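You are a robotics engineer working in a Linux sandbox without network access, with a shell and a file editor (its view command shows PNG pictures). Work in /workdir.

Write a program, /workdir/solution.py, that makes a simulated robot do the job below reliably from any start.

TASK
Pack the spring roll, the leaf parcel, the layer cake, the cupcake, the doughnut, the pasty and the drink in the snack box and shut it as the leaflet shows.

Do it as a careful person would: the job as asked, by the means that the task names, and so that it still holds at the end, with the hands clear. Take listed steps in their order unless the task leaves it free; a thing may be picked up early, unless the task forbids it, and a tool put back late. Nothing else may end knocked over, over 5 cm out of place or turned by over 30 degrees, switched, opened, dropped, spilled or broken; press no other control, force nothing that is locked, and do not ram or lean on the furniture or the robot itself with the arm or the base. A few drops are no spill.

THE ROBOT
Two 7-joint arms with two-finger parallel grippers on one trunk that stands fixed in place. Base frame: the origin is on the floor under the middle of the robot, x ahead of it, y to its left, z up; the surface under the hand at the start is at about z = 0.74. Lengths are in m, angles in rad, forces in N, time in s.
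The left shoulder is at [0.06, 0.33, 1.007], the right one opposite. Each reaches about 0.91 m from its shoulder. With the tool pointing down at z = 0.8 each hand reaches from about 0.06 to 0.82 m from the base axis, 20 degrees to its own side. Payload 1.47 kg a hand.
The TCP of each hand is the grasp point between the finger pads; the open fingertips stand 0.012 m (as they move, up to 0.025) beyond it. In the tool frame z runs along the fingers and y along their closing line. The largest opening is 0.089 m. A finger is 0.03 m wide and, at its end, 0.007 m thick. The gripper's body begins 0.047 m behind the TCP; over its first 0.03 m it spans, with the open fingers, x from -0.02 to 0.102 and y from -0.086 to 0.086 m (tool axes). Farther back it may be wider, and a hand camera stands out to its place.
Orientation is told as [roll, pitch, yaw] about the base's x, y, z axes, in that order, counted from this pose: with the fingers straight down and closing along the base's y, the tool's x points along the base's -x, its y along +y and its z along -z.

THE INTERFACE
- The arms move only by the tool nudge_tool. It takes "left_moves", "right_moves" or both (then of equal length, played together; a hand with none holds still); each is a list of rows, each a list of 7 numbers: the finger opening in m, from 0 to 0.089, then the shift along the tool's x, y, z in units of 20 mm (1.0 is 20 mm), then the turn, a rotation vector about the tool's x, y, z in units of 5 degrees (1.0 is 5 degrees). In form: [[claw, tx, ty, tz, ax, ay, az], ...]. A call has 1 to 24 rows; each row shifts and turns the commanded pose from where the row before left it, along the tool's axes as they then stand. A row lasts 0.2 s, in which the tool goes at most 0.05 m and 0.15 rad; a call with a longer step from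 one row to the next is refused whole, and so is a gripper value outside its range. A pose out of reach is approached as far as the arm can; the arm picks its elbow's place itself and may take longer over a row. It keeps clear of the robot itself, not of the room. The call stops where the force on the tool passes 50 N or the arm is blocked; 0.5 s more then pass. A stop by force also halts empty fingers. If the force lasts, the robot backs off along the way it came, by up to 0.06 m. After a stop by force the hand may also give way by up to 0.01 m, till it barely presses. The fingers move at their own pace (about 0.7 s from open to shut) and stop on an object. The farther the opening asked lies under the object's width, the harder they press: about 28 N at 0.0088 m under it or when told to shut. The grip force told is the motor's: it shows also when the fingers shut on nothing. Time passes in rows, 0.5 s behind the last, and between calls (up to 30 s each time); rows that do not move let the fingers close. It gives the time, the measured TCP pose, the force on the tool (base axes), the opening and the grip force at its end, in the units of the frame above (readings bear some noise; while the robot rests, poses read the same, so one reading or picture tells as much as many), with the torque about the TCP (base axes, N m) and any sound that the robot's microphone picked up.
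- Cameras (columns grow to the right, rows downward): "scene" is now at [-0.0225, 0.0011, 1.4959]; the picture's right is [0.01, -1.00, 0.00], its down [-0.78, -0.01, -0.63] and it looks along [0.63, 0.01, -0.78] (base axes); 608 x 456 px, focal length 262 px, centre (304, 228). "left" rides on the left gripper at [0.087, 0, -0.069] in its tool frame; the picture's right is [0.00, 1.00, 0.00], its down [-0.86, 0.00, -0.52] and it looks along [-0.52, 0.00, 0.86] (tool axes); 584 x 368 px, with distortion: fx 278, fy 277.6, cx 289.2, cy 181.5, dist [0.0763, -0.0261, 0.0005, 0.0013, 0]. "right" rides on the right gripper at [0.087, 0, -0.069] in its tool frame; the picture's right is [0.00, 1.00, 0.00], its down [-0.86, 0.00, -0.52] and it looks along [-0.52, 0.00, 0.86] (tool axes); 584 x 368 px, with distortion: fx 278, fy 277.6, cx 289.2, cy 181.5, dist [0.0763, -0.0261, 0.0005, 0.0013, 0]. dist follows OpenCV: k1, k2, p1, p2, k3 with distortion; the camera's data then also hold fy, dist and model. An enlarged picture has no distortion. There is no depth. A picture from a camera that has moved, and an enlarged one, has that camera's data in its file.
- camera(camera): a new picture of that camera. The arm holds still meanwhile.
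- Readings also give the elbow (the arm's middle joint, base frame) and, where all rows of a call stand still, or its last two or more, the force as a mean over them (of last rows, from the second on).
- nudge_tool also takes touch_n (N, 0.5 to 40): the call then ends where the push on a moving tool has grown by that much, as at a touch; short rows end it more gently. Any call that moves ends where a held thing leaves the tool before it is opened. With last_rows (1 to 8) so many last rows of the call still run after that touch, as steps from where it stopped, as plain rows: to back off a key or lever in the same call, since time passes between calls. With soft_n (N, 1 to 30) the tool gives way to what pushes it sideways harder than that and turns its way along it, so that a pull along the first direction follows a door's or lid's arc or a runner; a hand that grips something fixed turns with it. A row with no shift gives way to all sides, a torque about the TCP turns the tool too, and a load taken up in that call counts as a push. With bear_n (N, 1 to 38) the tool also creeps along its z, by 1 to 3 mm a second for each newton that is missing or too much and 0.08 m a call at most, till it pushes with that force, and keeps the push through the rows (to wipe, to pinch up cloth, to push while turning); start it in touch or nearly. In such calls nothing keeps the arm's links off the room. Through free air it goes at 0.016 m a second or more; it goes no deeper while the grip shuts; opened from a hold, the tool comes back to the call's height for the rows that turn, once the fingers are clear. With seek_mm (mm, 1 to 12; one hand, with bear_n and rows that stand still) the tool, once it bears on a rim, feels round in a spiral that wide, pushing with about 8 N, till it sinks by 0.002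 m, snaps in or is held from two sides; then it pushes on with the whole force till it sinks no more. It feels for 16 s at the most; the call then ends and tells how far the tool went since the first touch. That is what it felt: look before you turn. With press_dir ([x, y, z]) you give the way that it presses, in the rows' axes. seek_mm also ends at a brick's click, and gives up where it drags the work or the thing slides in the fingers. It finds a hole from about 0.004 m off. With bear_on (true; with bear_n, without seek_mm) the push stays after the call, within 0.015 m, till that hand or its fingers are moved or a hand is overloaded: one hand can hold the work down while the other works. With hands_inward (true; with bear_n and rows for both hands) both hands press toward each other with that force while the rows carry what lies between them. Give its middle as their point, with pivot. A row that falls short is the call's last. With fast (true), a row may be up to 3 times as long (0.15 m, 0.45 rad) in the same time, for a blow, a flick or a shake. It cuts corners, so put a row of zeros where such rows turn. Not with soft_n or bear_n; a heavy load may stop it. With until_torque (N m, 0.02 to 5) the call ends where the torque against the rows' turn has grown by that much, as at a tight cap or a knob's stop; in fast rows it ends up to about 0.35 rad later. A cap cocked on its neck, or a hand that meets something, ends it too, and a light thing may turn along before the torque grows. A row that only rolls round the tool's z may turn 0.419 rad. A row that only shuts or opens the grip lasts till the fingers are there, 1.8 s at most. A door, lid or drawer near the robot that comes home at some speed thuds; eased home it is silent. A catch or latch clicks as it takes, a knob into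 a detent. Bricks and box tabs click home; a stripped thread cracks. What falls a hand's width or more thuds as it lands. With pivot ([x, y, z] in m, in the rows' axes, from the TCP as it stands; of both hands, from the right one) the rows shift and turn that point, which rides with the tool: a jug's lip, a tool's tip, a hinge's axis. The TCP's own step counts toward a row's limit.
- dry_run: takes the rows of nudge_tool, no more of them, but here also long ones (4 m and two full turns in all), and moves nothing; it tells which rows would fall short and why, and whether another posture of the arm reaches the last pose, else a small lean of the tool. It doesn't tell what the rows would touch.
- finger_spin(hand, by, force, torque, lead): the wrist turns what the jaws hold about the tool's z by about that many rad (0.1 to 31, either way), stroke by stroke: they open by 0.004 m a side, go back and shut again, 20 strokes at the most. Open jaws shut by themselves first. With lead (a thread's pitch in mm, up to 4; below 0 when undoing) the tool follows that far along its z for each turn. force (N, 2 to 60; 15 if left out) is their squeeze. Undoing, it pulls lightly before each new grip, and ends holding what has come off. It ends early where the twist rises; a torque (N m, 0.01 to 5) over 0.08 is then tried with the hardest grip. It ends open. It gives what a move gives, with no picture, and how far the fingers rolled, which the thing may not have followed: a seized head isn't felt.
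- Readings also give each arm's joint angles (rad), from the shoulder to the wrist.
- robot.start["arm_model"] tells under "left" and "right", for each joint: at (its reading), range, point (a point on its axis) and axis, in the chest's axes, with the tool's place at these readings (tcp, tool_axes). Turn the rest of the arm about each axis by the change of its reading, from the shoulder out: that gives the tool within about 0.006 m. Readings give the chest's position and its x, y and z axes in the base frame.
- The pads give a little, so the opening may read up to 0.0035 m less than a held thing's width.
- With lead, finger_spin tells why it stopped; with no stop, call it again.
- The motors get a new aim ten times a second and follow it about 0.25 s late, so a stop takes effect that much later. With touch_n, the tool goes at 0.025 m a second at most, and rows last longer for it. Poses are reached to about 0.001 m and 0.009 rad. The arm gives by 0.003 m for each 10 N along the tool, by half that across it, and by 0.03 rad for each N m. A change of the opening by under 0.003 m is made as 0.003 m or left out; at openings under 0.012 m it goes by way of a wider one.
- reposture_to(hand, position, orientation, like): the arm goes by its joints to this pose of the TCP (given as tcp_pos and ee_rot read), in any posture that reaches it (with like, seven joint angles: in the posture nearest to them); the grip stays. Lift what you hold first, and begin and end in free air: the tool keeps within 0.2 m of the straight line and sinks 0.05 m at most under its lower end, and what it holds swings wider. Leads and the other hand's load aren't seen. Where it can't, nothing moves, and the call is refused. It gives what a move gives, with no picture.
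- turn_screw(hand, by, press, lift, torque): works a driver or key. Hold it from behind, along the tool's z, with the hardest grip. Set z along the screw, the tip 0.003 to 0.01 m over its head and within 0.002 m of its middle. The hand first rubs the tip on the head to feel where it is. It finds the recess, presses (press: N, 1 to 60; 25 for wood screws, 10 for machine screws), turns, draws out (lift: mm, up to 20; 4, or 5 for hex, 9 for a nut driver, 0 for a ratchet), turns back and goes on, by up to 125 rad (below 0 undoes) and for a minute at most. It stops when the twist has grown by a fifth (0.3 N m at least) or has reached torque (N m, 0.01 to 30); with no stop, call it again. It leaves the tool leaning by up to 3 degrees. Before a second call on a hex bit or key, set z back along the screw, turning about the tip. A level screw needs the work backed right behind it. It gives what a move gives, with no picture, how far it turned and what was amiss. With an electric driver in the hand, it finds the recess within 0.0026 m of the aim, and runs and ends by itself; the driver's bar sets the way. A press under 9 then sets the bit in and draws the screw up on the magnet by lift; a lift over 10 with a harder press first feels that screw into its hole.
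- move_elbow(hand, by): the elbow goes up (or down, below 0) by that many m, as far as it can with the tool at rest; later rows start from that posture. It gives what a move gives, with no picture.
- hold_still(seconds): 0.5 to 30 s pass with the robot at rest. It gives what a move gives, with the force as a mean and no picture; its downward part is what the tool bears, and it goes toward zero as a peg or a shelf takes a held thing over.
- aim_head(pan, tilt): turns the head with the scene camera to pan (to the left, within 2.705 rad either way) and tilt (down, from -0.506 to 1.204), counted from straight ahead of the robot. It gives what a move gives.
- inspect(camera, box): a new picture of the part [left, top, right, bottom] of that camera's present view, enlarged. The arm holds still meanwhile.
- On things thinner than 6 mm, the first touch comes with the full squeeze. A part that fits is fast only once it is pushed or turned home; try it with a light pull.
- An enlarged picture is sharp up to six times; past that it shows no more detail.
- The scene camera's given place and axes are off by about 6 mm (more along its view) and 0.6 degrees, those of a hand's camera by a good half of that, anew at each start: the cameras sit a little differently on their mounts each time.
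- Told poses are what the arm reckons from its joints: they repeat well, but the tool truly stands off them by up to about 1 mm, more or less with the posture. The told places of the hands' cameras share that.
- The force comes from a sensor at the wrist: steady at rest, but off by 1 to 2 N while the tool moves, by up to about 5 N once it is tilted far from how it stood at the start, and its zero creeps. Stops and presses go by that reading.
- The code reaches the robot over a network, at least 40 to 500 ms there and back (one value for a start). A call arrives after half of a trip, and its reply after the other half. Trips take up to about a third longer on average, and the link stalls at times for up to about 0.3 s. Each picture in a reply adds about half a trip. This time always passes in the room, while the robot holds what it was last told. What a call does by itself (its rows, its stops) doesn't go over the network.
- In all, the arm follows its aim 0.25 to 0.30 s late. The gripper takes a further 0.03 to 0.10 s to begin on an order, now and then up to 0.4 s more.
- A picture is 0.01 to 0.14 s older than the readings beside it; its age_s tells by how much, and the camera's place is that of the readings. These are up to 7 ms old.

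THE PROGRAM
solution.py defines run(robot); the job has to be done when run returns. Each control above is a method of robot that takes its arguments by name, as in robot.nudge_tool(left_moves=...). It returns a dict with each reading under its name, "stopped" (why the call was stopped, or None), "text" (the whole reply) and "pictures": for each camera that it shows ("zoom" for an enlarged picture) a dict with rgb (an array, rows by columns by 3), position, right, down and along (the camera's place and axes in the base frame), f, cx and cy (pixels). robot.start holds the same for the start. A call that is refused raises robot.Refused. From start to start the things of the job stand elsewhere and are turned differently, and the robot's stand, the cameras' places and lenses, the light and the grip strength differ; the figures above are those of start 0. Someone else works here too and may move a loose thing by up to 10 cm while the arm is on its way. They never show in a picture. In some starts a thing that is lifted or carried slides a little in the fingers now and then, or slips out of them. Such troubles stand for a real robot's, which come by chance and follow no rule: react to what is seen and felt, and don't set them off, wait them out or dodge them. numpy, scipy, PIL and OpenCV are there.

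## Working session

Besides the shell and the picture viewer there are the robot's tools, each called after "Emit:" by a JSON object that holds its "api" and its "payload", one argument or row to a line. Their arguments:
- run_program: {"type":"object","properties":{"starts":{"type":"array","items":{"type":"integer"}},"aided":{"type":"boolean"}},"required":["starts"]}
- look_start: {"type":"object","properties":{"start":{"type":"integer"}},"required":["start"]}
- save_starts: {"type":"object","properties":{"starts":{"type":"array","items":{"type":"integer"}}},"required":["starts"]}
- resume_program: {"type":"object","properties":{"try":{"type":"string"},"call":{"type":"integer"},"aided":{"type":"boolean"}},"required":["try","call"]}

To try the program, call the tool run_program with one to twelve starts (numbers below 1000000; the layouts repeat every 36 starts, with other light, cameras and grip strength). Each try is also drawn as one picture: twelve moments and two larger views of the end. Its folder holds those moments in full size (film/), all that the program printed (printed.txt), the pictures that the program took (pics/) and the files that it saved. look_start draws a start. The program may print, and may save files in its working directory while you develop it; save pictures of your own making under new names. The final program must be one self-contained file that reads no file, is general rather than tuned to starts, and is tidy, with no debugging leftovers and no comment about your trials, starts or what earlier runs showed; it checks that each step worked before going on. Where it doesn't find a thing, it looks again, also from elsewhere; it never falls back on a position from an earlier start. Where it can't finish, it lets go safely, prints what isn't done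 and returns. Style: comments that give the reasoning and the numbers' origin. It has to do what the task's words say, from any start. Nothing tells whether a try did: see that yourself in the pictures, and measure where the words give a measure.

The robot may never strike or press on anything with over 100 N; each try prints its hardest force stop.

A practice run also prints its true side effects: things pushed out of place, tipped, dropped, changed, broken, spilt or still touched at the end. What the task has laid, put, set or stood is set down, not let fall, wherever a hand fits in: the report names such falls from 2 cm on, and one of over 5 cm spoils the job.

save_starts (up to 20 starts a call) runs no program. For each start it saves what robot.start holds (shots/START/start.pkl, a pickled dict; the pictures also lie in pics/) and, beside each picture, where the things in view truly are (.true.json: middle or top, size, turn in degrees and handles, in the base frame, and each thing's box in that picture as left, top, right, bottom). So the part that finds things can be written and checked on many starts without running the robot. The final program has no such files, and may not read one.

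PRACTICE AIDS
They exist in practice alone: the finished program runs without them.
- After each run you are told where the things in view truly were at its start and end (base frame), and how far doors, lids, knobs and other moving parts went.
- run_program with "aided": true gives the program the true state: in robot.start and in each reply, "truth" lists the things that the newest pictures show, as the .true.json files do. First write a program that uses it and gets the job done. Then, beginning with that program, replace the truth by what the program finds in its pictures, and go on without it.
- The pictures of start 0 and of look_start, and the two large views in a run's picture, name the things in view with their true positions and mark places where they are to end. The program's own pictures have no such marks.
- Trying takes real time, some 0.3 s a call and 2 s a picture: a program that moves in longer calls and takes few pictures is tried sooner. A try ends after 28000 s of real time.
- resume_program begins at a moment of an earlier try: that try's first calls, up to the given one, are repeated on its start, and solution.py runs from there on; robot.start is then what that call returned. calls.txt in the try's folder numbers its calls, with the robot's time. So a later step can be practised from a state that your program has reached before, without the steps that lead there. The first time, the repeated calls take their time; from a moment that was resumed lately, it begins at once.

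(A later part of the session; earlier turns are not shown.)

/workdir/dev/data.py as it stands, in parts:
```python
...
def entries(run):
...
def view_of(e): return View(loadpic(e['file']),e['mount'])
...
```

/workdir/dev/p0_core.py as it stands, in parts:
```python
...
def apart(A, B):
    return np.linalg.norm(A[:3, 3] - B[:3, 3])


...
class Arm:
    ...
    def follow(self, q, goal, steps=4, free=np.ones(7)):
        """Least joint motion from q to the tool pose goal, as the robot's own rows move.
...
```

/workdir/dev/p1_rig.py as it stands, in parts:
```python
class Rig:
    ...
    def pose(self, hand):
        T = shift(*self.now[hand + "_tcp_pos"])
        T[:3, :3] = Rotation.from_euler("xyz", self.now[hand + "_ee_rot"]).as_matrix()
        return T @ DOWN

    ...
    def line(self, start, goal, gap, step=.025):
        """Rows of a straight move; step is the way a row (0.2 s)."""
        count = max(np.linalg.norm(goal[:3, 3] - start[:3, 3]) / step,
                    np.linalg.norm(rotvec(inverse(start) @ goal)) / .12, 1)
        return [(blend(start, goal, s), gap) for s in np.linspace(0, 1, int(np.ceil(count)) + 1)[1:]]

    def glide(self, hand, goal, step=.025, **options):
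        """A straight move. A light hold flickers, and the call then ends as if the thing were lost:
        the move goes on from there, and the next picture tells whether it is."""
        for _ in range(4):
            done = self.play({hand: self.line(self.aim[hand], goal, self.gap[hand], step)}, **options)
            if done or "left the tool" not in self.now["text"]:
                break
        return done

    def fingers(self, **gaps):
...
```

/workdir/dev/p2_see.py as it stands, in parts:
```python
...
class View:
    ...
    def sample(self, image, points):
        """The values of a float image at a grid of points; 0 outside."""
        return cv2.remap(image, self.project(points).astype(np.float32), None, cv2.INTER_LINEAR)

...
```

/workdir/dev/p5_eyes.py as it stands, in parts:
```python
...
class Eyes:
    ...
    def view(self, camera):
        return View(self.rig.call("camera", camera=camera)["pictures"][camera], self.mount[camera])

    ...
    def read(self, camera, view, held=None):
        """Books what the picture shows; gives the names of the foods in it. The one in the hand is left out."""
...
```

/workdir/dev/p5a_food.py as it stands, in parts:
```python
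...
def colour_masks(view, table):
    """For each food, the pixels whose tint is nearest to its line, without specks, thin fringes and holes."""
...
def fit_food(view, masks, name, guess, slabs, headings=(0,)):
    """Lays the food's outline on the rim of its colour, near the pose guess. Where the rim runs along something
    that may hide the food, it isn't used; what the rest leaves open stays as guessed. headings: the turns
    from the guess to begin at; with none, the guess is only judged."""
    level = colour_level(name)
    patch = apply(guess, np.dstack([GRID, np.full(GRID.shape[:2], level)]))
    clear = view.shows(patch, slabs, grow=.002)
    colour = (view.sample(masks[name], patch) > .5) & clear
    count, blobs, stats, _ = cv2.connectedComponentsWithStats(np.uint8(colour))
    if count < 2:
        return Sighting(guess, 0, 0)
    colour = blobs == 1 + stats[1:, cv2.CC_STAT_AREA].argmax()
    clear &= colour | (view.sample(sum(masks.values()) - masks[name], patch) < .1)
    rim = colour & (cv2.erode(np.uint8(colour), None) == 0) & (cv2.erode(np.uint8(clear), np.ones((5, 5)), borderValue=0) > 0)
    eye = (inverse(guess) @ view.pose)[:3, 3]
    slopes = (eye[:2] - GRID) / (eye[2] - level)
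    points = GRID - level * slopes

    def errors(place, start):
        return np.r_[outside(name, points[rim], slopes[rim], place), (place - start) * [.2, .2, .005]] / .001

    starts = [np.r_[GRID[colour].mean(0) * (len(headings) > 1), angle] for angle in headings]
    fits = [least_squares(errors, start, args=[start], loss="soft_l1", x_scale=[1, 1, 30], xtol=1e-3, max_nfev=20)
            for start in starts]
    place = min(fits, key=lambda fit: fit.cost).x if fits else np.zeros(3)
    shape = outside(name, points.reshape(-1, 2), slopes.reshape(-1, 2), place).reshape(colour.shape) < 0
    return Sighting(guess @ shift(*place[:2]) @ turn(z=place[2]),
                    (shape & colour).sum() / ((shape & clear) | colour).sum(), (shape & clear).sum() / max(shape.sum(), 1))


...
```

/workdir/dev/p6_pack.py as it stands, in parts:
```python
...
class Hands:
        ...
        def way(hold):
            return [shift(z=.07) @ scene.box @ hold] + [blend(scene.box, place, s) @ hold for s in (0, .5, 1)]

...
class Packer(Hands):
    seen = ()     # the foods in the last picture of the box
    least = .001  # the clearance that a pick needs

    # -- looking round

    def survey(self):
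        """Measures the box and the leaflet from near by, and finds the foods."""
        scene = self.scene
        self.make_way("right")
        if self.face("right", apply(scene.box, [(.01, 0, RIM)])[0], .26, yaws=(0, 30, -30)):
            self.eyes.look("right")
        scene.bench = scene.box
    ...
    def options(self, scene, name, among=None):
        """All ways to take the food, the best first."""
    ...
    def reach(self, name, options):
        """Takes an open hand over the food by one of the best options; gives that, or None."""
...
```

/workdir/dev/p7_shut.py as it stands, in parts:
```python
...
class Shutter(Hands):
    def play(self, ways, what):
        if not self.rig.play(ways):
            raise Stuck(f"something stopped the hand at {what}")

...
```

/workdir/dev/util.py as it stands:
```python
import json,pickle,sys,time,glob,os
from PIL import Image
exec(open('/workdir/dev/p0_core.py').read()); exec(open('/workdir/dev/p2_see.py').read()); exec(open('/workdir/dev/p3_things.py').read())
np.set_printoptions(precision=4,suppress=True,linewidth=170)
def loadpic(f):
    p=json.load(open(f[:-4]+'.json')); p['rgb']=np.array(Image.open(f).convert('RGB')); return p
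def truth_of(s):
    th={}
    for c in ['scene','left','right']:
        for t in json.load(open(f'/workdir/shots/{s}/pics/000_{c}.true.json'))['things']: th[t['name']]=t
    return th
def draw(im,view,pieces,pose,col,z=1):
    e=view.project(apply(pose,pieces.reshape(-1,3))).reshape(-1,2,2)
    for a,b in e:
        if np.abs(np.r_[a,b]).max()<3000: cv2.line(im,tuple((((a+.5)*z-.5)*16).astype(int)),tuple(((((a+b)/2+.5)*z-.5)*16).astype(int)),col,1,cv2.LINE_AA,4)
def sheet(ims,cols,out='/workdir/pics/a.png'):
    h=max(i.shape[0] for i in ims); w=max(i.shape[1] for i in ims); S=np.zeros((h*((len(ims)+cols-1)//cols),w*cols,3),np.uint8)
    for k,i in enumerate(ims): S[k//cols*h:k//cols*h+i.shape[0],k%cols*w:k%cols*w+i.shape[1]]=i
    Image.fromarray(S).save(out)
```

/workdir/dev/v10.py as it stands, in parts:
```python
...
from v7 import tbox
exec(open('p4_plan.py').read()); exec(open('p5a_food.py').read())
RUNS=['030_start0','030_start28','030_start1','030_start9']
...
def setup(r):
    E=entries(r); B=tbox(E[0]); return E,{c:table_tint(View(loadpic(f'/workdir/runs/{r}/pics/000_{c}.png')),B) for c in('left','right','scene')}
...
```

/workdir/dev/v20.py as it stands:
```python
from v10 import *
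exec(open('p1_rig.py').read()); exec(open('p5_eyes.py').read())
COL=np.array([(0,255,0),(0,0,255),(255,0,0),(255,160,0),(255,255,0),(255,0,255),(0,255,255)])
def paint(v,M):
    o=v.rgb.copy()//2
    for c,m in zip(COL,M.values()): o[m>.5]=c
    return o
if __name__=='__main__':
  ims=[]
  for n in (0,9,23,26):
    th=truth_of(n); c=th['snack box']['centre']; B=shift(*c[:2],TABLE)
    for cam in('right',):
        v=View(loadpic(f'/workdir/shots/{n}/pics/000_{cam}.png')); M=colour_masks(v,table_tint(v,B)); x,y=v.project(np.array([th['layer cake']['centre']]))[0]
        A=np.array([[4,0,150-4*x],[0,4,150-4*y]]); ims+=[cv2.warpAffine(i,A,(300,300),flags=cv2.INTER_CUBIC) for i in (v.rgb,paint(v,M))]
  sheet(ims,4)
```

```bash
cd /workdir/dev; sed -n 251,460p p6_pack.py; cat p7_shut.py
```

```text
            if self.rig.grips(hand):
                if more or f0 > 4 and name != 'drink': print('   gap %.1f w %.1f' % (gap * 1000, self.rig.now[hand + '_width'] * 1000), f0, self.rig.now[hand + '_finger_force'])  #D
                return True
        return False

    def pick(self, name, hand, grip):
        """From over the food, goes down in two steps with a look before each and after them, as it may be moved
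        meanwhile; then lifts it. Gives the grip as it turned out, or None with the hand back up and empty."""
        rig, scene = self.rig, self.scene
        gap, top = rig.gap[hand], rig.aim[hand]
        for stage, leeway in enumerate((.025, .012, .008)):
            before, seen = scene.foods[name], name in self.eyes.look(hand)
            food = scene.foods[name]
            if not seen or apart(before, food) > leeway or abs(heading(inverse(before) @ food)) > 20 * leeway:
                print('   moved at stage', stage, seen, apart(before, food).round(3))  #D
                break
            way = np.array(pick_way(food, grip))
            if stage < 2 and not self.plan.open_to(hand, way, hand_balls(gap), scene.slabs(name), self.least - .003):
                print('   blocked at stage', stage)  #D
                break
            if stage == 0:
                top = way[0]
                rig.glide(hand, top)
                rig.glide(hand, way[1], .02)
            elif stage == 1:
                if not rig.glide(hand, way[2], touch_n=4):
                    break
            elif self.squeeze(hand, name, grip):
                # The fingers centre it and set it square; along the pads it stays where it was seen.
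                low, along = rig.aim[hand], np.array([np.cos(grip.yaw), np.sin(grip.yaw), 0])
                off = along @ ((inverse(food @ turn(z=grip.skew)) @ low)[:3, 3] - grip.pose[:3, 3])
                grip = grip._replace(pose=shift(*off * along) @ grip.pose)
                rig.glide(hand, shift(z=.03) @ low, .015)
                sag = self.eyes.sag(hand, name, grip.pose)
                if sag is not None and sag < .007:
                    return grip
                print('   on lifting', sag)  #D
                if sag is not None:  # it hangs by its top edge, and is better taken anew
                    rig.glide(hand, shift(z=sag - .002) @ low, .003, touch_n=2)
                    scene.foods[name] = food @ turn(z=grip.skew)
        rig.fingers(**{hand: gap})
        rig.glide(hand, top)
        if name not in self.eyes.look(hand):
            scene.foods.pop(name, None)
        return None

    def put(self, name, hand, grip, places, costs=0.0, least=.001):
        """Carries the food to the best of places(), and sets it down there. Tells whether the hand is free again."""
        rig, scene = self.rig, self.scene
        load = food_balls(FOODS[name], inverse(grip.pose))
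        for patience in (.006, .006, .02, .02):  # how far over its place it may be let go, if something stops the hand
            ways = np.array([put_way(place @ grip.pose) for place in places()])
            best = self.go(hand, ways, holding(grip), scene.slabs(name), costs, load, least=least)
            sag = self.eyes.sag(hand, name, grip.pose)
            if sag is None:
                print('   lost on the way')  #D
                return True
            if best is None or apart(ways[best, 2], places()[best] @ grip.pose) > .02:
                continue
            place = places()[best]
            tool = shift(z=sag) @ place @ grip.pose
            rig.glide(hand, shift(z=HOVER) @ tool)
            if rig.glide(hand, shift(z=.012) @ tool, touch_n=4):
                rig.glide(hand, shift(z=-.002 - sag / 2) @ tool, .003, touch_n=2)
            down = rig.aim[hand][2, 3] - tool[2, 3] < patience
            if sag > .004 or not down: print('   sag', sag, 'over', (rig.aim[hand][2, 3] - tool[2, 3]).round(3))  #D
            if down:
                rig.fingers(**{hand: min(grip.width + LOOSE, .089)})
                scene.foods[name] = place
            rig.glide(hand, shift(z=HOVER) @ tool)
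            if down:
                self.seen = self.eyes.look(hand)
                return True
        return False

    def set_aside(self, name, hand, grip, keep_free=()):
        """Sets the food down on the open table, where an upright hand can take it."""
        scene = self.scene
        spots = np.array([shift(x, y, TABLE) for x in np.arange(.32, .63, .05) for y in np.arange(-.35, .36, .05)])
        slabs = scene.slabs(name)[1:] + list(keep_free)
        room = clearance(slabs, spots[:, None, :3, 3] + [[0, 0, .03], [0, 0, .12]], np.array([.04, .07]))
        room[(inverse(scene.bench) @ spots)[:, 0, 3] < -.29] = 0  # the table's edge is 0.365 from where the box stood
        room[np.abs((inverse(scene.box) @ spots)[:, :2, 3]).max(1) < .11] = 0
        costs = np.linalg.norm(spots[:, :2, 3] - [.42, .1 * SIDE[hand]], axis=1) * 3 + .02 / np.clip(room, 1e-4, .06)
        some = np.argsort(costs)[:10]
        turns = [turn(z=yaw * DEG) for yaw in range(0, 360, 30)]
        if not self.put(name, hand, grip, lambda: [spots[i] @ T for i in some for T in turns], np.repeat(costs[some], len(turns))):
            self.rig.glide(hand, shift(z=TABLE - scene.foods[name][2, 3]) @ self.rig.aim[hand], .003, touch_n=2)
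            raise Stuck(f"there's no way to a place for the {name}")

    def push_ways(self, name, goal):
        """The opening, the tool's ways (over it, behind it, at the goal, backed off) and their costs for a push over
        the box's floor. The edges of two fingers keep a round food on course, and set a long one square."""
        box, food, start = self.scene.box, FOODS[name], self.scene.in_box(name)
        course = np.arctan2(*np.subtract(goal, start[:2, 3])[::-1])
        yaw, gap = course - wrap(course, 90 * DEG) * 2 / 3, .026
        first = last = np.sqrt(food.width ** 2 - gap ** 2) / 2  # from the food's middle back to the fingers
        # The hand leans toward the robot to stay off the lid.
        choices = [(about, share * lean, lean, 0) for about, share, lean in product((0, 180), (0, 1), (0, 7, 12, 17, 28, 32))]
        if food.length > food.width:
            yaw, gap = course - wrap(course, 90 * DEG), .016
            skew = heading(start) - yaw
            first = (food.length * abs(np.cos(skew)) + food.width * abs(np.sin(skew))) / 2
            last = (food.length if abs(np.cos(skew)) > .7 else food.width) / 2
            if abs(np.sin(yaw)) > .7:  # in the box's front the hand only fits with a finger's back ahead, rolled off the wall
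                choices += [(about, 0, 0, roll) for about in (90, 270) for roll in (6, 12)]
        ahead, balls = np.array([np.cos(yaw), np.sin(yaw)]), hand_balls(gap)

        def tool(place, behind, about, lean, roll=0):
            T = shift(*place - (behind + (gap / 2 + .0115 if about % 180 else .016)) * ahead) @ turn(y=-lean * DEG) \
                @ turn(x=roll * DEG * ahead[1]) @ turn(z=yaw + about * DEG) @ DOWN @ shift(z=-tip_depth(gap))
            return box @ shift(z=FLOOR + .006 - (apply(T, balls[:, :3])[:, 2] - balls[:, 3]).min()) @ T

        ways = [[shift(z=HOVER) @ tool(start[:2, 3], first, about, early), tool(start[:2, 3], first + .005, about, early),
                 tool(goal, last, about, lean, roll), tool(goal, last + .005, about, lean, roll)]
                for about, early, lean, roll in choices]
        return gap, np.array(ways), np.array(choices)[:, 2] / 100

    def push(self, name, goal):
        rig, scene = self.rig, self.scene
        gap, ways, costs = self.push_ways(name, goal)
        balls, slabs = hand_balls(gap), scene.slabs(name)
        totals = {hand: (self.plan.postures(hand, ways, balls, slabs, BRUSH)[1] + costs).min()
                  + .5 * (apart(rig.pose(hand), ways[0, 0]) > .15) for hand in HANDS}
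        hand = min(totals, key=totals.get)
        if not np.isfinite(totals[hand]):
            print('  no push', sorted(clearance(slabs, apply(ways, balls[:, :3]), balls[:, 3]).round(3).tolist(), key=min)[-1])  #D
            return False
        self.make_way(hand)
        rig.fingers(**{hand: gap})
        best = self.go(hand, ways, balls, slabs, costs, least=BRUSH)
        if best is None:
            return False
        _, behind, there, off = ways[best]
        if rig.glide(hand, behind, touch_n=4) and rig.glide(hand, there, .007):
            start = scene.in_box(name)
            scene.foods[name] = scene.box @ shift(*goal - start[:2, 3]) @ start
            rig.glide(hand, off)
        rig.glide(hand, shift(z=HOVER) @ rig.aim[hand])
        self.seen = self.eyes.look(hand)
        return True

    def stow(self, name, last_only=False):
        """Pushes a food that lies in the box to its own place."""
        tell(self, name, 'set')  #D
        for goal in FOODS[name].spots[1:][-1 if last_only else 0:]:
            for _ in range(2):
                pose = self.scene.in_box(name)
                if pose is None or np.linalg.norm(pose[:2, 3] - goal) < .008 or not self.push(name, goal):
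                    break
                tell(self, name, 'pushed')  #D

    def pack(self, name):
        scene, cramped, self.least = self.scene, False, Packer.least
        for _ in range(12):
            self.search(name)
            if name not in scene.foods:
                raise Stuck(f"the {name} can't be found")
            if scene.in_box(name) is not None:
                return self.stow(name)
            for other in FOODS:
                if self.spot(scene, name)[1] < 0 and scene.in_box(other) is not None:
                    self.stow(other, last_only=True)
            options = [] if cramped else self.options(scene, name)
            cost = options[0].cost if options else np.inf
            room = self.room_for(name, cost, .06 if cramped else .02) if cost > 2.8 else None
            taken, keep_free = name, ()
            if room:
                place, keep_free, blocking = room
                print(name, 'room', (inverse(scene.bench) @ place)[:2, 3].round(2), blocking)  #D
                if not blocking:
                    self.slide_box(place)
                    cramped = False
                    continue
                taken, options = blocking[0], self.options(scene, blocking[0])
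            option = self.reach(taken, options)
            cramped = option is None and bool(options) and not cramped
            if option is None:  # next, with the box elsewhere, or so close by things that the hand may brush them
                print('   no route')  #D
                self.least = max(self.least - .003, -.008)
                continue
            _, hand, grip, straight = option
            print(taken[:5], hand[0], '%.1f %.1f' % (option.cost, grip.cost), 'ok' if straight else 'aside\n', *(['room %.0f' % (self.spot(scene, name)[1] * 1000)] if self.spot(scene, name)[1] < .003 else []), end='')  #D
            grip = self.pick(taken, hand, grip)
            if grip is None:
                continue
            if straight and taken == name and self.put(name, hand, grip, lambda: [self.spot(scene, name)[0] @ turn(z=-grip.yaw)],
                                                       least=self.spot(scene, name)[1] - .006):
                if scene.in_box(name) is not None:
                    self.confirm([name], self.seen)
            else:
                self.set_aside(taken, hand, grip, keep_free)
        raise Stuck(f"the {name} didn't get into the box")

    def pack_all(self):
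        """Packs them in their order, brings the box back to where it stood, and sees that they are all in it."""
        scene = self.scene
        for _ in range(3):
            for name in FOODS:
                if scene.in_box(name) is None:
                    self.pack(name)
            self.confirm(FOODS, self.seen)
            for _ in range(3):
                if apart(scene.box, scene.bench) > .02 or abs(heading(inverse(scene.bench) @ scene.box)) > 8 * DEG:
                    self.slide_box(scene.bench)
            if all(scene.in_box(name) is not None for name in FOODS):
                return
        raise Stuck("not all the food stays in the box")


WINGS_IN = 94 * DEG   # a little past square, so that they pass inside the side walls
LID_HALF = 40 * DEG   # the wings are caught behind the walls here, and the fingers that hold them are still clear
LID_REST = 45 * DEG   # where the lid rests on the lower finger while the flap is folded
FLAP_IN = 126 * DEG   # from 102 degrees on, the flap's tip swings inside the front wall; the box yields 10 or more
FORK = .08            # the opening that holds the lid and a wing loosely
LEVER, SLANT = .045, 30 * DEG


def wing_pinch(box, lid, fold, side, back=0.0):
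    """Holds a wing's top corner from above; the lean keeps the hands apart when both wings are folded."""
    return wing_frame(box, lid, fold, side) @ shift(0, side * .047, .133) @ turn(x=-side * 12 * DEG) \
        @ turn(z=side * 90 * DEG) @ DOWN @ shift(z=-back)


def lid_fork(box, side, slant, back=0.0):
    """Reaches in from the side, with one finger under the wing's long edge and the other over the lid."""
    return lid_frame(box, LID_REST) @ shift(FORK / 2 - .0625, side * CREASE, .108) @ turn(x=side * (90 * DEG + slant)) \
        @ turn(z=side * 90 * DEG) @ shift(z=.011 - tip_depth(FORK) - back)


def flap_vee(box, lid, fold, about, lift=0.0):
    """A row with one fingertip on the flap's back. From a right angle on, the other one lies on the lid."""
    gap = LEVER * np.sin(max(fold, 90 * DEG)) / np.cos(SLANT)
    T = lid_frame(box, lid) @ turn(y=SLANT)
    T[:3, 3] = apply(flap_frame(box, lid, fold), [(.001 + lift, 0, LEVER)])[0]
    return T @ shift(gap / 2) @ turn(z=about) @ DOWN @ shift(z=-tip_depth(gap)), gap


def lid_press(box, lid, lean, gap, about):
    """A row with the rear fingertip where flap_vee leaves it on the lid."""
    T = box @ turn(y=-lean)
    T[:3, 3] = apply(lid_frame(box, lid), [(.001, 0, LID - .047)])[0]
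    return T @ shift(-gap / 2) @ turn(z=about) @ DOWN @ shift(z=-tip_depth(gap)), gap


def fork_ways(box, side):
    return np.array([[lid_fork(box, side, slant * DEG, back) for back in (.06, 0)] for slant in (0, 15, 30)])


def tuck_rows(box, about):
    """The rows that fold the flap, and those that then lower the lid: up to 72 degrees with the flap held in,
    and, as its tip is then behind the front wall, the rest of the way with one finger on the lid."""
    lids = np.linspace(LID_REST, 72 * DEG, 18)
    gap = flap_vee(box, 0, FLAP_IN, about)[1]
    return ([flap_vee(box, LID_HALF, 0, about, lift) for lift in (.06, .04, .02, .01)]
            + [flap_vee(box, LID_REST, fold, about) for fold in np.linspace(0, FLAP_IN, 24)],
            [flap_vee(box, lid, FLAP_IN, about) for lid in lids]
            + [lid_press(box, lids[-1], lean, gap, about) for lean in np.linspace(lids[-1] - SLANT, 0, 8)]
            + [lid_press(box, lids[-1], 0, wider, about) for wider in np.linspace(gap, .065, 4)]
            + [lid_press(box, lid, 0, .065, about) for lid in np.linspace(lids[-1], 90 * DEG, 12)])


class Shutter(Hands):
    def play(self, ways, what):
        if not self.rig.play(ways):
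            raise Stuck(f"something stopped the hand at {what}")

    def pinched(self):
        return all(.001 < self.rig.now[hand + "_width"] < .005 for hand in HANDS)  # a wing reads 0.0019

    def pinch_wings(self, steps):
        rig, scene = self.rig, self.scene
        rig.fingers(left=.03, right=.03)
        for _ in range(4):
            box = scene.box
            for hand in HANDS:
                way = [wing_pinch(box, 0, 0, SIDE[hand], .06)] + [wing_pinch(box, *step, SIDE[hand]) for step in steps[::4]]
                if self.go(hand, np.array([way]), hand_balls(0), scene.room(), work=scene.slabs()) is None:
                    raise Stuck(f"the {hand} hand doesn't get to its wing")
            for hand in HANDS:
                self.eyes.look(hand)
            if apart(box, scene.box) < .01:
                down, up = ([wing_pinch(scene.box, 0, 0, SIDE[hand], back) for hand in HANDS] for back in (0, .06))
                if rig.play({hand: rig.line(rig.aim[hand], goal, .03) for hand, goal in zip(HANDS, down)}, touch_n=4):
                    rig.fingers(left=0, right=0)
                    if self.pinched():
                        return
                print('pinch', [rig.now[h + '_width'] for h in HANDS])  #D
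                rig.fingers(left=.03, right=.03)
                for hand, goal in zip(HANDS, up):
                    rig.glide(hand, goal)
        raise Stuck("the fingers don't get hold of the wings")

    def fold_wings(self):
        """Folds both wings in, and lowers the lid by them until they are behind the side walls."""
        steps = [(0, fold) for fold in np.linspace(0, WINGS_IN, 20)] + [(lid, WINGS_IN) for lid in np.linspace(0, LID_HALF, 21)]
        self.pinch_wings(steps)
        self.scene.folds = LID_HALF, WINGS_IN, 0
        self.play({hand: [(wing_pinch(self.scene.box, *step, SIDE[hand]), 0) for step in steps] for hand in HANDS}, "the wings")
        if not self.pinched():
            raise Stuck("a wing slipped out of the fingers")

    def let_go_wing(self, hand):
        self.rig.fingers(**{hand: .03})
        self.rig.glide(hand, wing_pinch(self.scene.box, LID_HALF, WINGS_IN - 2 * DEG, SIDE[hand], .06))

    def tuck_flap(self):
        rig, scene = self.rig, self.scene
        box, room = scene.box, scene.room()
        choices = [tuck_rows(box, about * DEG) for about in (90, -90)]
        tucks = np.array([[T for T, _ in (fold + lower)[::3]] for fold, lower in choices])
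        holder, folder = min((HANDS, HANDS[::-1]), key=lambda hands: (hands[0] == "right")
                             + self.plan.postures(hands[0], fork_ways(box, SIDE[hands[0]]), hand_balls(FORK), room)[1].min()
                             + self.plan.postures(hands[1], tucks, hand_balls(.05), room)[1].min())
        self.let_go_wing(holder)
        forks = fork_ways(box, SIDE[holder])
        rig.fingers(**{holder: FORK})
        best = self.go(holder, forks, hand_balls(FORK), room, work=scene.slabs())
        if best is None:
            raise Stuck("no hand gets to the lid's side")
        out, fork = forks[best]
        self.play({holder: rig.line(out, fork, FORK, .015)}, "the lid's side")
        self.let_go_wing(folder)
        rig.fingers(**{folder: choices[0][0][0][1]})
        best = self.go(folder, tucks, hand_balls(.05), room, work=scene.slabs())
        if best is None:
            raise Stuck("no hand gets to the flap")
        fold, lower = choices[best]
        self.play({folder: fold}, "the flap")
        rig.glide(holder, out)
        self.play({folder: lower}, "the lid")
        rig.glide(folder, shift(z=.08) @ rig.aim[folder])
        scene.folds = 90 * DEG, 90 * DEG, 90 * DEG

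    def looks_shut(self):
        self.make_way("right")
        self.rig.fingers(right=.089)
        return self.face("right", apply(self.scene.box, [(-.02, 0, RIM)])[0], .25, yaws=(0,)) and self.eyes.sees_shut("right")

    def press_lid(self):
        self.rig.fingers(right=.065)
        ways = np.array([[shift(z=up) @ lid_press(self.scene.box, 90 * DEG, 0, .065, about * DEG)[0] for up in (.08, 0)]
                         for about in (90, -90)])
        best = self.go("right", ways, hand_balls(.065), self.scene.room(), work=self.scene.slabs())
        if best is not None:
            self.rig.glide("right", ways[best, 1], touch_n=8)
            self.rig.glide("right", ways[best, 0])

    def shut(self):
        for hand in HANDS:
            self.make_way(hand)
        self.fold_wings()
        self.tuck_flap()
        self.make_way("left")
        if not self.looks_shut():
            self.press_lid()
            if not self.looks_shut():
                raise Stuck("the lid doesn't lie flush with its wings and flap inside")
        self.make_way("left")


def let_go(rig):
    """Opens the fingers a little and draws them back the way they point."""
    for hand in HANDS:
        rig.fingers(**{hand: max(rig.gap[hand] + LOOSE, .03)})
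        rig.glide(hand, rig.aim[hand] @ shift(z=-.08), touch_n=5)


def run(robot):
    rig, scene = Rig(robot), Scene(np.eye(4))
    try:
        eyes = Eyes(rig)
        scene, packer = eyes.scene, Packer(rig, eyes)
        packer.survey()
        report(eyes)  #D
        packer.pack_all()
        Shutter(rig, eyes).shut()
    except (Stuck, robot.Refused) as trouble:
        let_go(rig)
        left_out = [name for name in FOODS if scene.in_box(name) is None]
        print(f"Stopped, as {trouble}. Not packed: {', '.join(left_out) or 'nothing'}. The box isn't shut.")
    else:
        print("All seven are in the box, and it is shut.")
```

```bash
cd /workdir/dev; cat data.py v23.py; ls ../runs | tail -12; tail -30 ../runs/036_start36/printed.txt; python3 -c "
from data import *
es=entries('036_start36')
for i,e in enumerate(es): print(i,e['tag'],e['camera'],end=' | ')
"
```

```text
from util import *
def entries(run):
    d=f'/workdir/runs/{run}'; L=pickle.load(open(d+'/log.pkl','rb'))
    P=sorted((p for p in glob.glob(d+'/pics/*.png') if not os.path.basename(p).startswith('000_')),key=lambda p:int(os.path.basename(p).split('_')[0]))
    out=[]; i=0
    for e in L:   # pictures taken by angs() aren't logged: match by the camera's name and time
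        while i<len(P):
            j=json.load(open(P[i][:-4]+'.json')); i+=1
            if P[i-1].endswith(e['camera']+'.png') and (e['camera']=='scene' or np.linalg.norm(np.array(j['position'])-e['now'][e['camera']+'_tcp_pos'])<.12) and abs(j.get('time_s',e['now']['t'])-e['now']['t'])<.3:
                e['file']=P[i-1]; e['run']=run; out.append(e); break
    M={h:mount_of(View(loadpic(f'{d}/pics/000_{h}.png'))) for h in HANDS}
    for e in out: e['mount']=M.get(e['camera'],np.eye(4))
    return out
src=open('/workdir/dev/p5_eyes_aided.py').read(); exec(src[:src.index('class Eyes')])
def mount_of(view):
    edges = apply(inverse(CAMERA), FINGER_EDGES.reshape(-1, 3)).reshape(-1, 2, 3)
    pose, score = fit_edges(view, edges, view.told, [.012, .012, .012, 0, 0, .001], .002, .0001)
    return inverse(pose) @ view.told
def view_of(e): return View(loadpic(e['file']),e['mount'])
def true_pose(t): return shift(*t['centre'][:2],t['foot_top_z'][0])@turn(z=t['yaw']*DEG)
if __name__=='__main__':
    for r in ['030_start0','030_start28','030_start1','030_start9','027_start13','025_start13']:
        E=entries(r); print(r,len(E),len(glob.glob(f'/workdir/runs/{r}/pics/*.png')),len(pickle.load(open(f'/workdir/runs/{r}/log.pkl','rb'))))
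    print(open(E[0]['file'][:-4]+'.json').read())
from v20 import *
ims=[]; cache={}
for a in sys.argv[1:]:
    r,i=a.split(':'); r=r if '_' in r else '030_start'+r
    if r not in cache: cache[r]=setup(r)
    E,W=cache[r]; e=E[int(i)]; v=view_of(e); M=colour_masks(v,W[e['camera']])
    im=np.hstack([v.rgb,paint(v,M)]); im=cv2.resize(im,None,fx=.68,fy=.68,interpolation=cv2.INTER_AREA); cv2.putText(im,a+' '+e['tag'],(3,12),0,.45,(255,255,0)); ims.append(im)
sheet(ims,2)
031_start9
032_start9
033_start9
034_start10
034_start9
035_start9
036_start36
036_start37
036_start38
036_start39
036_start40
036_start46
leaflet [ 0.159 -0.379] 5.1 0.37
survey t31 box [0. 1.] spri 2 leaf 5 laye 1 cupc 1 doug 2 past 1 drin 3
spring roll room [-0.04  0.08] ['layer cake']
layer l 0.8 0.0 okspring roll room [-0.04  0.08] []
sprin r 1.4 0.4 ok s p t168
leaf  r 0.7 0.0 ok s p p t239
layer l 0.8 0.0 ok s p t297
cupca l 2.6 0.6 aside
cupca l 0.8 0.0 ok s p t413
dough l 1.0 0.0 ok s p t470
pasty room [-0.12  0.08] []
pasty l 1.1 0.2 ok   gap 29.7 w 30.0 0.5 0.6
 s -1,-4/6 t548
drink l 0.6 0.0 ok   moved at stage 2 False 0.0
drink l 0.6 0.0 ok   moved at stage 2 False 0.0
drink l 0.6 0.0 ok   moved at stage 2 False 0.0
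drink l 0.6 0.0 ok   moved at stage 2 False 0.0
drink l 0.6 0.0 ok   moved at stage 2 False 0.0
drink l 0.6 0.0 ok   moved at stage 2 False 0.0
drink l 0.6 0.0 ok   moved at stage 2 False 0.0
drink l 0.6 0.0 ok   moved at stage 2 False 0.0
drink l 0.6 0.0 ok   moved at stage 2 False 0.0
drink l 0.6 0.0 ok   moved at stage 2 False 0.0
drink l 0.6 0.0 ok   moved at stage 2 False 0.0
drink l 0.6 0.0 ok   moved at stage 2 False 0.0
Stopped, as the drink didn't get into the box. Not packed: drink. The box isn't shut.
0 survey run   right | 1 find_leaflet survey   right | 2 survey run   left | 3 search survey   scene | 4 search survey   left | 5 pick pack layer cake 0 left | 6 pick pack layer cake 1 left | 7 pick pack layer cake 2 left | 8 sag pick layer cake 2 left | 9 sag put layer cake  left | 10 put set_aside layer cake  left | 11 slide_box pack spring roll  right | 12 slide_box pack spring roll  right | 13 pick pack spring roll 0 right | 14 pick pack spring roll 1 right | 15 pick pack spring roll 2 right | 16 sag pick spring roll 2 right | 17 sag put spring roll  right | 18 put pack spring roll  right | 19 push stow spring roll  right | 20 pick pack leaf parcel 0 right | 21 pick pack leaf parcel 1 right | 22 pick pack leaf parcel 2 right | 23 sag pick leaf parcel 2 right | 24 sag put leaf parcel  right | 25 put pack leaf parcel  right | 26 push stow leaf parcel  right | 27 push stow leaf parcel  right | 28 pick pack layer cake 0 left | 29 pick pack layer cake 1 left | 30 pick pack layer cake 2 left | 31 sag pick layer cake 2 left | 32 sag put layer cake  left | 33 put pack layer cake  left | 34 push stow layer cake  left | 35 pick pack cupcake 0 left | 36 pick pack cupcake 1 left | 37 pick pack cupcake 2 left | 38 sag pick cupcake 2 left | 39 sag put cupcake  left | 40 put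 set_aside cupcake  left | 41 pick pack cupcake 0 left | 42 pick pack cupcake 1 left | 43 pick pack cupcake 2 left | 44 sag pick cupcake 2 left | 45 sag put cupcake  left | 46 put pack cupcake  left | 47 push stow cupcake  left | 48 pick pack doughnut 0 left | 49 pick pack doughnut 1 left | 50 pick pack doughnut 2 left | 51 sag pick doughnut 2 left | 52 sag put doughnut  left | 53 put pack doughnut  left | 54 push stow doughnut  left | 55 slide_box pack pasty  right | 56 slide_box pack pasty  right | 57 pick pack pasty 0 left | 58 pick pack pasty 1 left | 59 pick pack pasty 2 left | 60 sag pick pasty 2 left | 61 sag put pasty  left | 62 put pack pasty  left | 63 pick pack drink 0 left | 64 pick pack drink 1 left | 65 pick pack drink 2 left | 66 pick pack drink 2 left | 67 pick pack drink 0 left | 68 pick pack drink 1 left | 69 pick pack drink 2 left | 70 pick pack drink 2 left | 71 pick pack drink 0 left | 72 pick pack drink 1 left | 73 pick pack drink 2 left | 74 pick pack drink 2 left | 75 pick pack drink 0 left | 76 pick pack drink 1 left | 77 pick pack drink 2 left | 78 pick pack drink 2 left | 79 pick pack drink 0 left | 80 pick pack drink 1 left | 81 pick pack drink 2 left | 82 pick pack drink 2 left | 83 pick pack drink 0 left | 84 pick pack drink 1 left | 85 pick pack drink 2 left | 86 pick pack drink 2 left | 87 pick pack drink 0 left | 88 pick pack drink 1 left | 89 pick pack drink 2 left | 90 pick pack drink 2 left | 91 pick pack drink 0 left | 92 pick pack drink 1 left | 93 pick pack drink 2 left | 94 pick pack drink 2 left | 95 pick pack drink 0 left | 96 pick pack drink 1 left | 97 pick pack drink 2 left | 98 pick pack drink 2 left | 99 pick pack drink 0 left | 100 pick pack drink 1 left | 101 pick pack drink 2 left | 102 pick pack drink 2 left | 103 pick pack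 drink 0 left | 104 pick pack drink 1 left | 105 pick pack drink 2 left | 106 pick pack drink 2 left | 107 pick pack drink 0 left | 108 pick pack drink 1 left | 109 pick pack drink 2 left | 110 pick pack drink 2 left | 
```

```bash
cd /workdir; tail -8 runs/036_start37/printed.txt; tail -8 runs/036_start37/calls.txt | cut -c1-400
```

```text
cupca l 1.1 0.2 ok s p t373
dough l 2.6 0.4 aside
dough l 1.0 0.0 ok s p t472
pasty r 1.0 0.0 ok   gap 30.6 w 31.6 17.6 0.5
 s 0,-7/-3 t518
drink room [-0.08  0.04] []
drink l 0.5 0.0 ok room 1 s -14,-7/0 t586
Stopped, as something stopped the hand at the flap. Not packed: nothing. The box isn't shut.
356 658.5 s reposture_to
357 660.0 s reposture_to
358 666.1 s nudge_tool
359 668.3 s nudge_tool
360 669.5 s nudge_tool
361 673.5 s nudge_tool
362 674.7 s nudge_tool
363 678.7 s nudge_tool
```

```bash
cd /workdir/dev; cat v20.py; python3 v23.py 036_start36:63 036_start36:64 036_start36:65 036_start36:66
```

```text
from v10 import *
exec(open('p1_rig.py').read()); exec(open('p5_eyes.py').read())
COL=np.array([(0,255,0),(0,0,255),(255,0,0),(255,160,0),(255,255,0),(255,0,255),(0,255,255)])
def paint(v,M):
    o=v.rgb.copy()//2
    for c,m in zip(COL,M.values()): o[m>.5]=c
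    return o
if __name__=='__main__':
  ims=[]
  for n in (0,9,23,26):
    th=truth_of(n); c=th['snack box']['centre']; B=shift(*c[:2],TABLE)
    for cam in('right',):
        v=View(loadpic(f'/workdir/shots/{n}/pics/000_{cam}.png')); M=colour_masks(v,table_tint(v,B)); x,y=v.project(np.array([th['layer cake']['centre']]))[0]
        A=np.array([[4,0,150-4*x],[0,4,150-4*y]]); ims+=[cv2.warpAffine(i,A,(300,300),flags=cv2.INTER_CUBIC) for i in (v.rgb,paint(v,M))]
  sheet(ims,4)
```

View /workdir/pics/a.png

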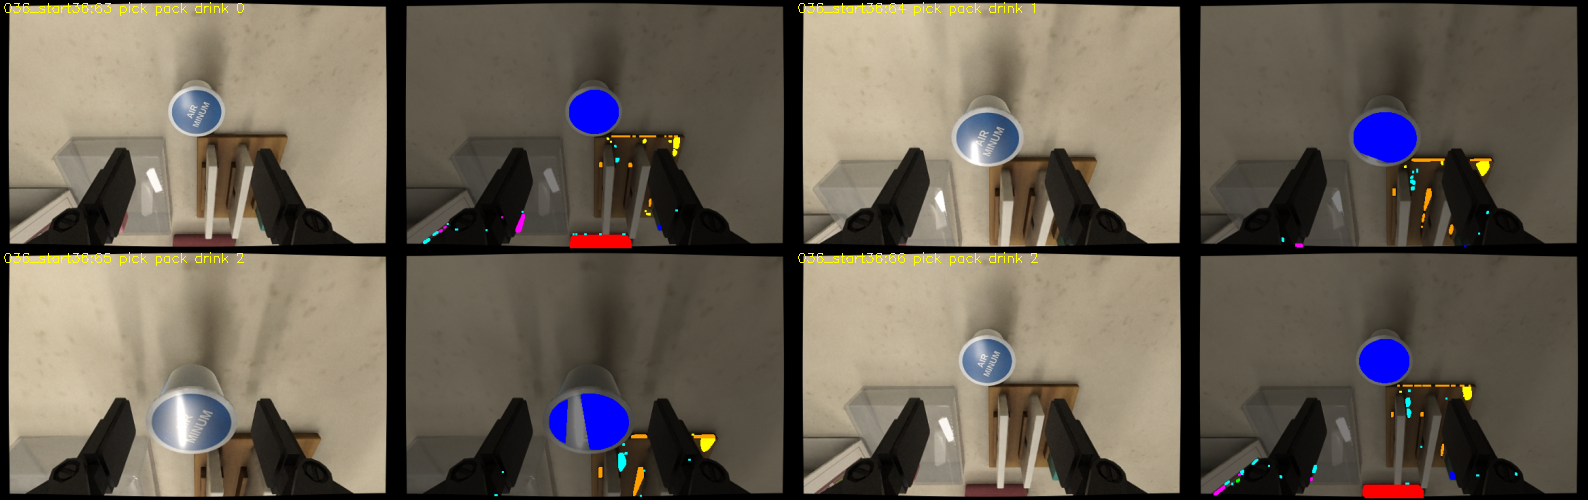

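```bash
cd /workdir/dev; cat ../runs/036_start46/printed.txt; cat v22.py; python3 -c "
from data import *
es=entries('036_start46')
for i,e in enumerate(es):
  if 'cake' in e['tag']: print(i,e['tag'],e['camera'],end=' | ')
"
```

```text
leaflet [ 0.215 -0.388] -0.9 0.37
survey t17 box [ 2. -0.] spri 4 leaf 2 laye 2 cupc 5 doug 10 past 1 drin 14
sprin r 2.8 0.4 ok s p t79
leaf  r 0.7 0.0 ok s p p t145
layer cake room [-0.12  0.08] []
layer r 7.0 3.1 aside
   moved at stage 1 False 0.0
layer r 6.8 3.1 aside
   moved at stage 1 False 0.0
layer r 7.7 4.4 aside
layer r 0.8 0.0 ok s p t301
cupca l 0.9 0.2 ok s p t357
dough l 1.3 0.2 ok s p t422
pasty room [-0.16  0.  ] []
pasty l 0.9 0.0 ok s t490
drink l 2.6 0.8 aside
drink l 0.4 0.0 ok s 15,-3/0 t571
shut 0.90 0.89 0.79 0.78
All seven are in the box, and it is shut.
# replay
from v10 import *
exec(open('p1_rig.py').read()); exec(open('p5_eyes.py').read())
LF=pickle.load(open('/workdir/dev/leaflets.pkl','rb'))
class R:
    class Refused(Exception): pass
    def __init__(s,n): s.start=pickle.load(open(f'/workdir/shots/{n}/start.pkl','rb')); s.pic=None
    def camera(s,camera):
        if camera=='scene' and s.e['camera']!='scene': print('[asked scene]',s.e['tag']); return s.start
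        return dict(pictures={camera:loadpic(s.e['file'])})
def prep(r):
    n=int(r.split('start')[1]); rb=R(n); rig=Rig(rb); E=Eyes(rig); c=truth_of(n)['snack box']['centre']; E.scene.leaflet=shift(*c[:2],TABLE)@LF[n]
    return rb,rig,E
def load(rb,rig,e):
    rb.e=e; rig.now={**rig.now,**e['now']}; rig.aim=e['aim']; rig.gap=e['gap']
def flat(t,box):
    P=shift(*t['centre'][:2],TABLE)@turn(z=t['yaw']*DEG); return P
if __name__=='__main__':
  rng=np.random.default_rng(0)
  for r in sys.argv[1:]:
    rb,rig,E=prep(r); L=entries(r); sc=E.scene
    for i,e in enumerate(L[:110]):
        if 'fold_wings' in e['tag']: break
        load(rb,rig,e); out=''
        if 'grip' in e:
            name=e['tag'].split()[2]+(' '+e['tag'].split()[3] if e['tag'].split()[2] in('spring','leaf','layer') else '')
            sc.foods.setdefault(name,np.eye(4)); t=e['truth'].get(name)
            d=E.sag(e['camera'],name,e['grip'])
            tr=(e['aim'][e['camera']]@inverse(e['grip']))[2,3]-t['foot_top_z'][0] if t else np.nan
            if d is None or abs(d-tr)>.003 or max(E.matches)<.75: print(r[4:],i,e['tag'],'sag',d,'true %.3f'%tr,'match %.2f'%max(E.matches))
            continue
        # what the program would know by itself
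        tag=e['tag'].split()
        if tag[0] in('put','push'):
            name=' '.join(tag[2:]); sc.foods[name]=E.resting(*np.add(e['truth'][name]['centre'][:2],rng.uniform(-.003,.003,2)))@turn(z=e['truth'][name]['yaw']*DEG)
        if tag[0]=='slide_box' and apart(sc.box,tbox(e))>.02: sc.move_box(tbox(e)@shift(*rng.uniform(-.003,.003,2)))
        LG={}; Eyes.log=lambda self,n,k,f,v:LG.setdefault(n,[]).append('%s %.2f %.2f'%(k,f.match,f.share)); seen=E.look(e['camera']); B=tbox(e)
        eb=apart(B,sc.box)
        if eb>.0035 and i>4 or abs(heading(inverse(B)@sc.box))>1.5*DEG: out+=' box %.0f/%.1f'%(eb*1e3,heading(inverse(B)@sc.box)/DEG)
        for n in seen:
            if n not in e['seen']: out+=' GHOST '+n; continue
            t=e['truth'][n]; er=np.linalg.norm(sc.foods[n][:2,3]-t['centre'][:2]); ey=abs(wrap(heading(sc.foods[n])/DEG-t['yaw'],180)) if FOODS[n].length>FOODS[n].width else 0
            tgt=n in e['tag']
            if er>(.003 if tgt or sc.in_box(n) is not None else .012) or ey>(4 if tgt else 12): out+=' %s %.0f/%.0f'%(n.upper() if tgt else n[:4],er*1e3,ey)+str(LG[n])
        for n in FOODS:
            if n in e['tag'] and n not in seen: out+=' NOTSEEN'+str(LG.get(n))
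        if out: print(r[4:],i,e['tag'][:34],'|',out)
18 slide_box pack layer cake  right | 19 slide_box pack layer cake  right | 20 pick pack layer cake 0 right | 21 pick pack layer cake 1 right | 22 pick pack layer cake 1 right | 23 pick pack layer cake 0 right | 24 pick pack layer cake 1 right | 25 pick pack layer cake 1 right | 26 pick pack layer cake 0 right | 27 pick pack layer cake 1 right | 28 pick pack layer cake 2 right | 29 sag pick layer cake 2 right | 30 sag put layer cake  right | 31 put set_aside layer cake  right | 32 pick pack layer cake 0 right | 33 pick pack layer cake 1 right | 34 pick pack layer cake 2 right | 35 sag pick layer cake 2 right | 36 sag put layer cake  right | 37 put pack layer cake  right | 38 push stow layer cake  right | 39 pick pack cupcake 0 left | 40 pick pack cupcake 1 left | 41 pick pack cupcake 2 left | 42 sag pick cupcake 2 left | 43 sag put cupcake  left | 44 put pack cupcake  left | 45 push stow cupcake  left | 
```

```bash
cd /workdir/dev; python3 v23.py 036_start46:20 036_start46:21 036_start46:24 036_start46:26 036_start46:27 036_start46:28
```

```text
(no output)
```

View /workdir/pics/a.png

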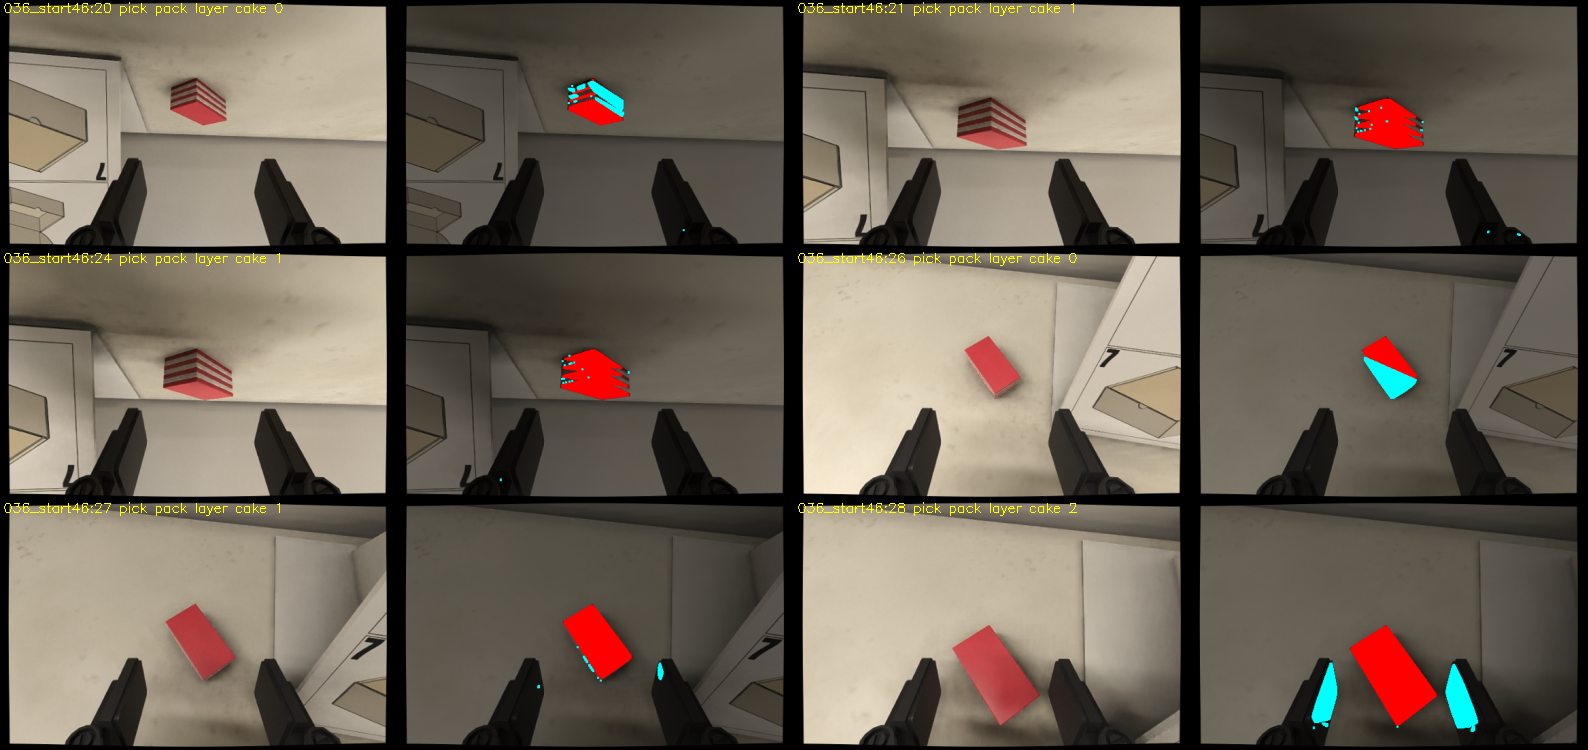

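```bash
cd /workdir/dev; python3 - <<'E'
import re
def sub(f,a,b):
    s=open(f).read(); assert s.count(a)==1,(f,a,s.count(a)); open(f,'w').write(s.replace(a,b))
sub('p5a_food.py','''    colour = (view.sample(masks[name], patch) > .5) & clear
    count, blobs, stats, _ = cv2.connectedComponentsWithStats(np.uint8(colour))
''','''    colour = np.uint8(view.sample(masks[name], patch) > .5)
    if name == "drink":  # a lamp mirrored in its foil may cut the blue in two, by a stripe a centimetre wide
        colour = cv2.morphologyEx(colour, cv2.MORPH_CLOSE, np.ones((17, 17)))
    count, blobs, stats, _ = cv2.connectedComponentsWithStats(colour & clear)
''')
sub('p1_rig.py','''    def glide(self, hand, goal, step=.025, **options):
        """A straight move. A light hold flickers, and the call then ends as if the thing were lost:
        the move goes on from there, and the next picture tells whether it is."""
        for _ in range(4):
            done = self.play({hand: self.line(self.aim[hand], goal, self.gap[hand], step)}, **options)
            if done or "left the tool" not in self.now["text"]:
                break
        return done
''','''    def follow(self, ways, **options):
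        """Plays the rows to their end. A light hold flickers, and the call then ends as if the thing were lost:
        the move goes on from the nearest row, and the next picture tells whether it is."""
        for _ in range(6):
            done = self.play(ways, **options)
            if done or "left the tool" not in self.now["text"]:
                break
            off = [[np.linalg.norm((T - self.aim[hand]) * [.1, .1, .1, 1]) for T, _ in way] for hand, way in ways.items()]
            ways = {hand: way[np.sum(off, 0).argmin():] for hand, way in ways.items()}
        return done

    def glide(self, hand, goal, step=.025, **options):
        return self.follow({hand: self.line(self.aim[hand], goal, self.gap[hand], step)}, **options)
''')
sub('p7_shut.py','''        if not self.rig.play(ways):
            raise''','''        if not self.rig.follow(ways):
            print(self.rig.now['text'][:300])  #D
            raise''')
sub('p7_shut.py','if rig.play({hand: rig.line(rig.aim[hand], goal, .03)','if rig.follow({hand: rig.line(rig.aim[hand], goal, .03)')
sub('p6_pack.py','''    least = .001  # the clearance that a pick needs
''','''    least = .001  # the clearance that a pick needs
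    dazzled = False  # whether the last pick lost sight of a food that hadn't moved
''')
sub('p6_pack.py','''            if not seen or apart(before, food) > leeway or abs''','''            if not (seen or self.dazzled and stage > 0) or apart(before, food) > leeway or abs''')
sub('p6_pack.py','''            scene.foods.pop(name, None)
        return None

    def put''','''            scene.foods.pop(name, None)
        self.dazzled = not seen and name in scene.foods and apart(before, scene.foods[name]) < .005
        return None

    def put''')
sub('p6_pack.py','''        scene, cramped, self.least = self.scene, False, Packer.least
''','''        scene, cramped, misses = self.scene, False, 0
        self.least, self.dazzled = Packer.least, False
''')
sub('p6_pack.py','''            option = self.reach(taken, options)
''','''            option = self.reach(taken, options[misses // 3 * 4:] or options)  # after three misses, other grips
''')
sub('p6_pack.py','''            if grip is None:
                continue
''','''            if grip is None:
                misses += 1
                continue
''')
E
grep -n "leeway" p6_pack.py
python3 - <<'E'
import os; os.chdir('/workdir/dev'); import sys; sys.path.insert(0,'.')
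from v20 import *
exec(open('p5a_food.py').read())
import v10
E,W=setup('036_start36')
for i in (63,64,65):
    e=E[i]; v=view_of(e); M=colour_masks(v,W[e['camera']]); s=fit_food(v,M,'drink',e['scene']['foods']['drink'],[]); print(s.match,s.share,(s.pose[:2,3]-e['truth']['drink']['centre'][:2])*1e3)
E
```

```text
262:        for stage, leeway in enumerate((.025, .012, .008)):
265:            if not (seen or self.dazzled and stage > 0) or apart(before, food) > leeway or abs(heading(inverse(before) @ food)) > 20 * leeway:
0.9422972237343494 1.0 [0.6296 0.6719]
0.9365342163355408 1.0 [ 0.1972 -0.1721]
0.9118625277161863 1.0 [0.2706 0.369 ]
```

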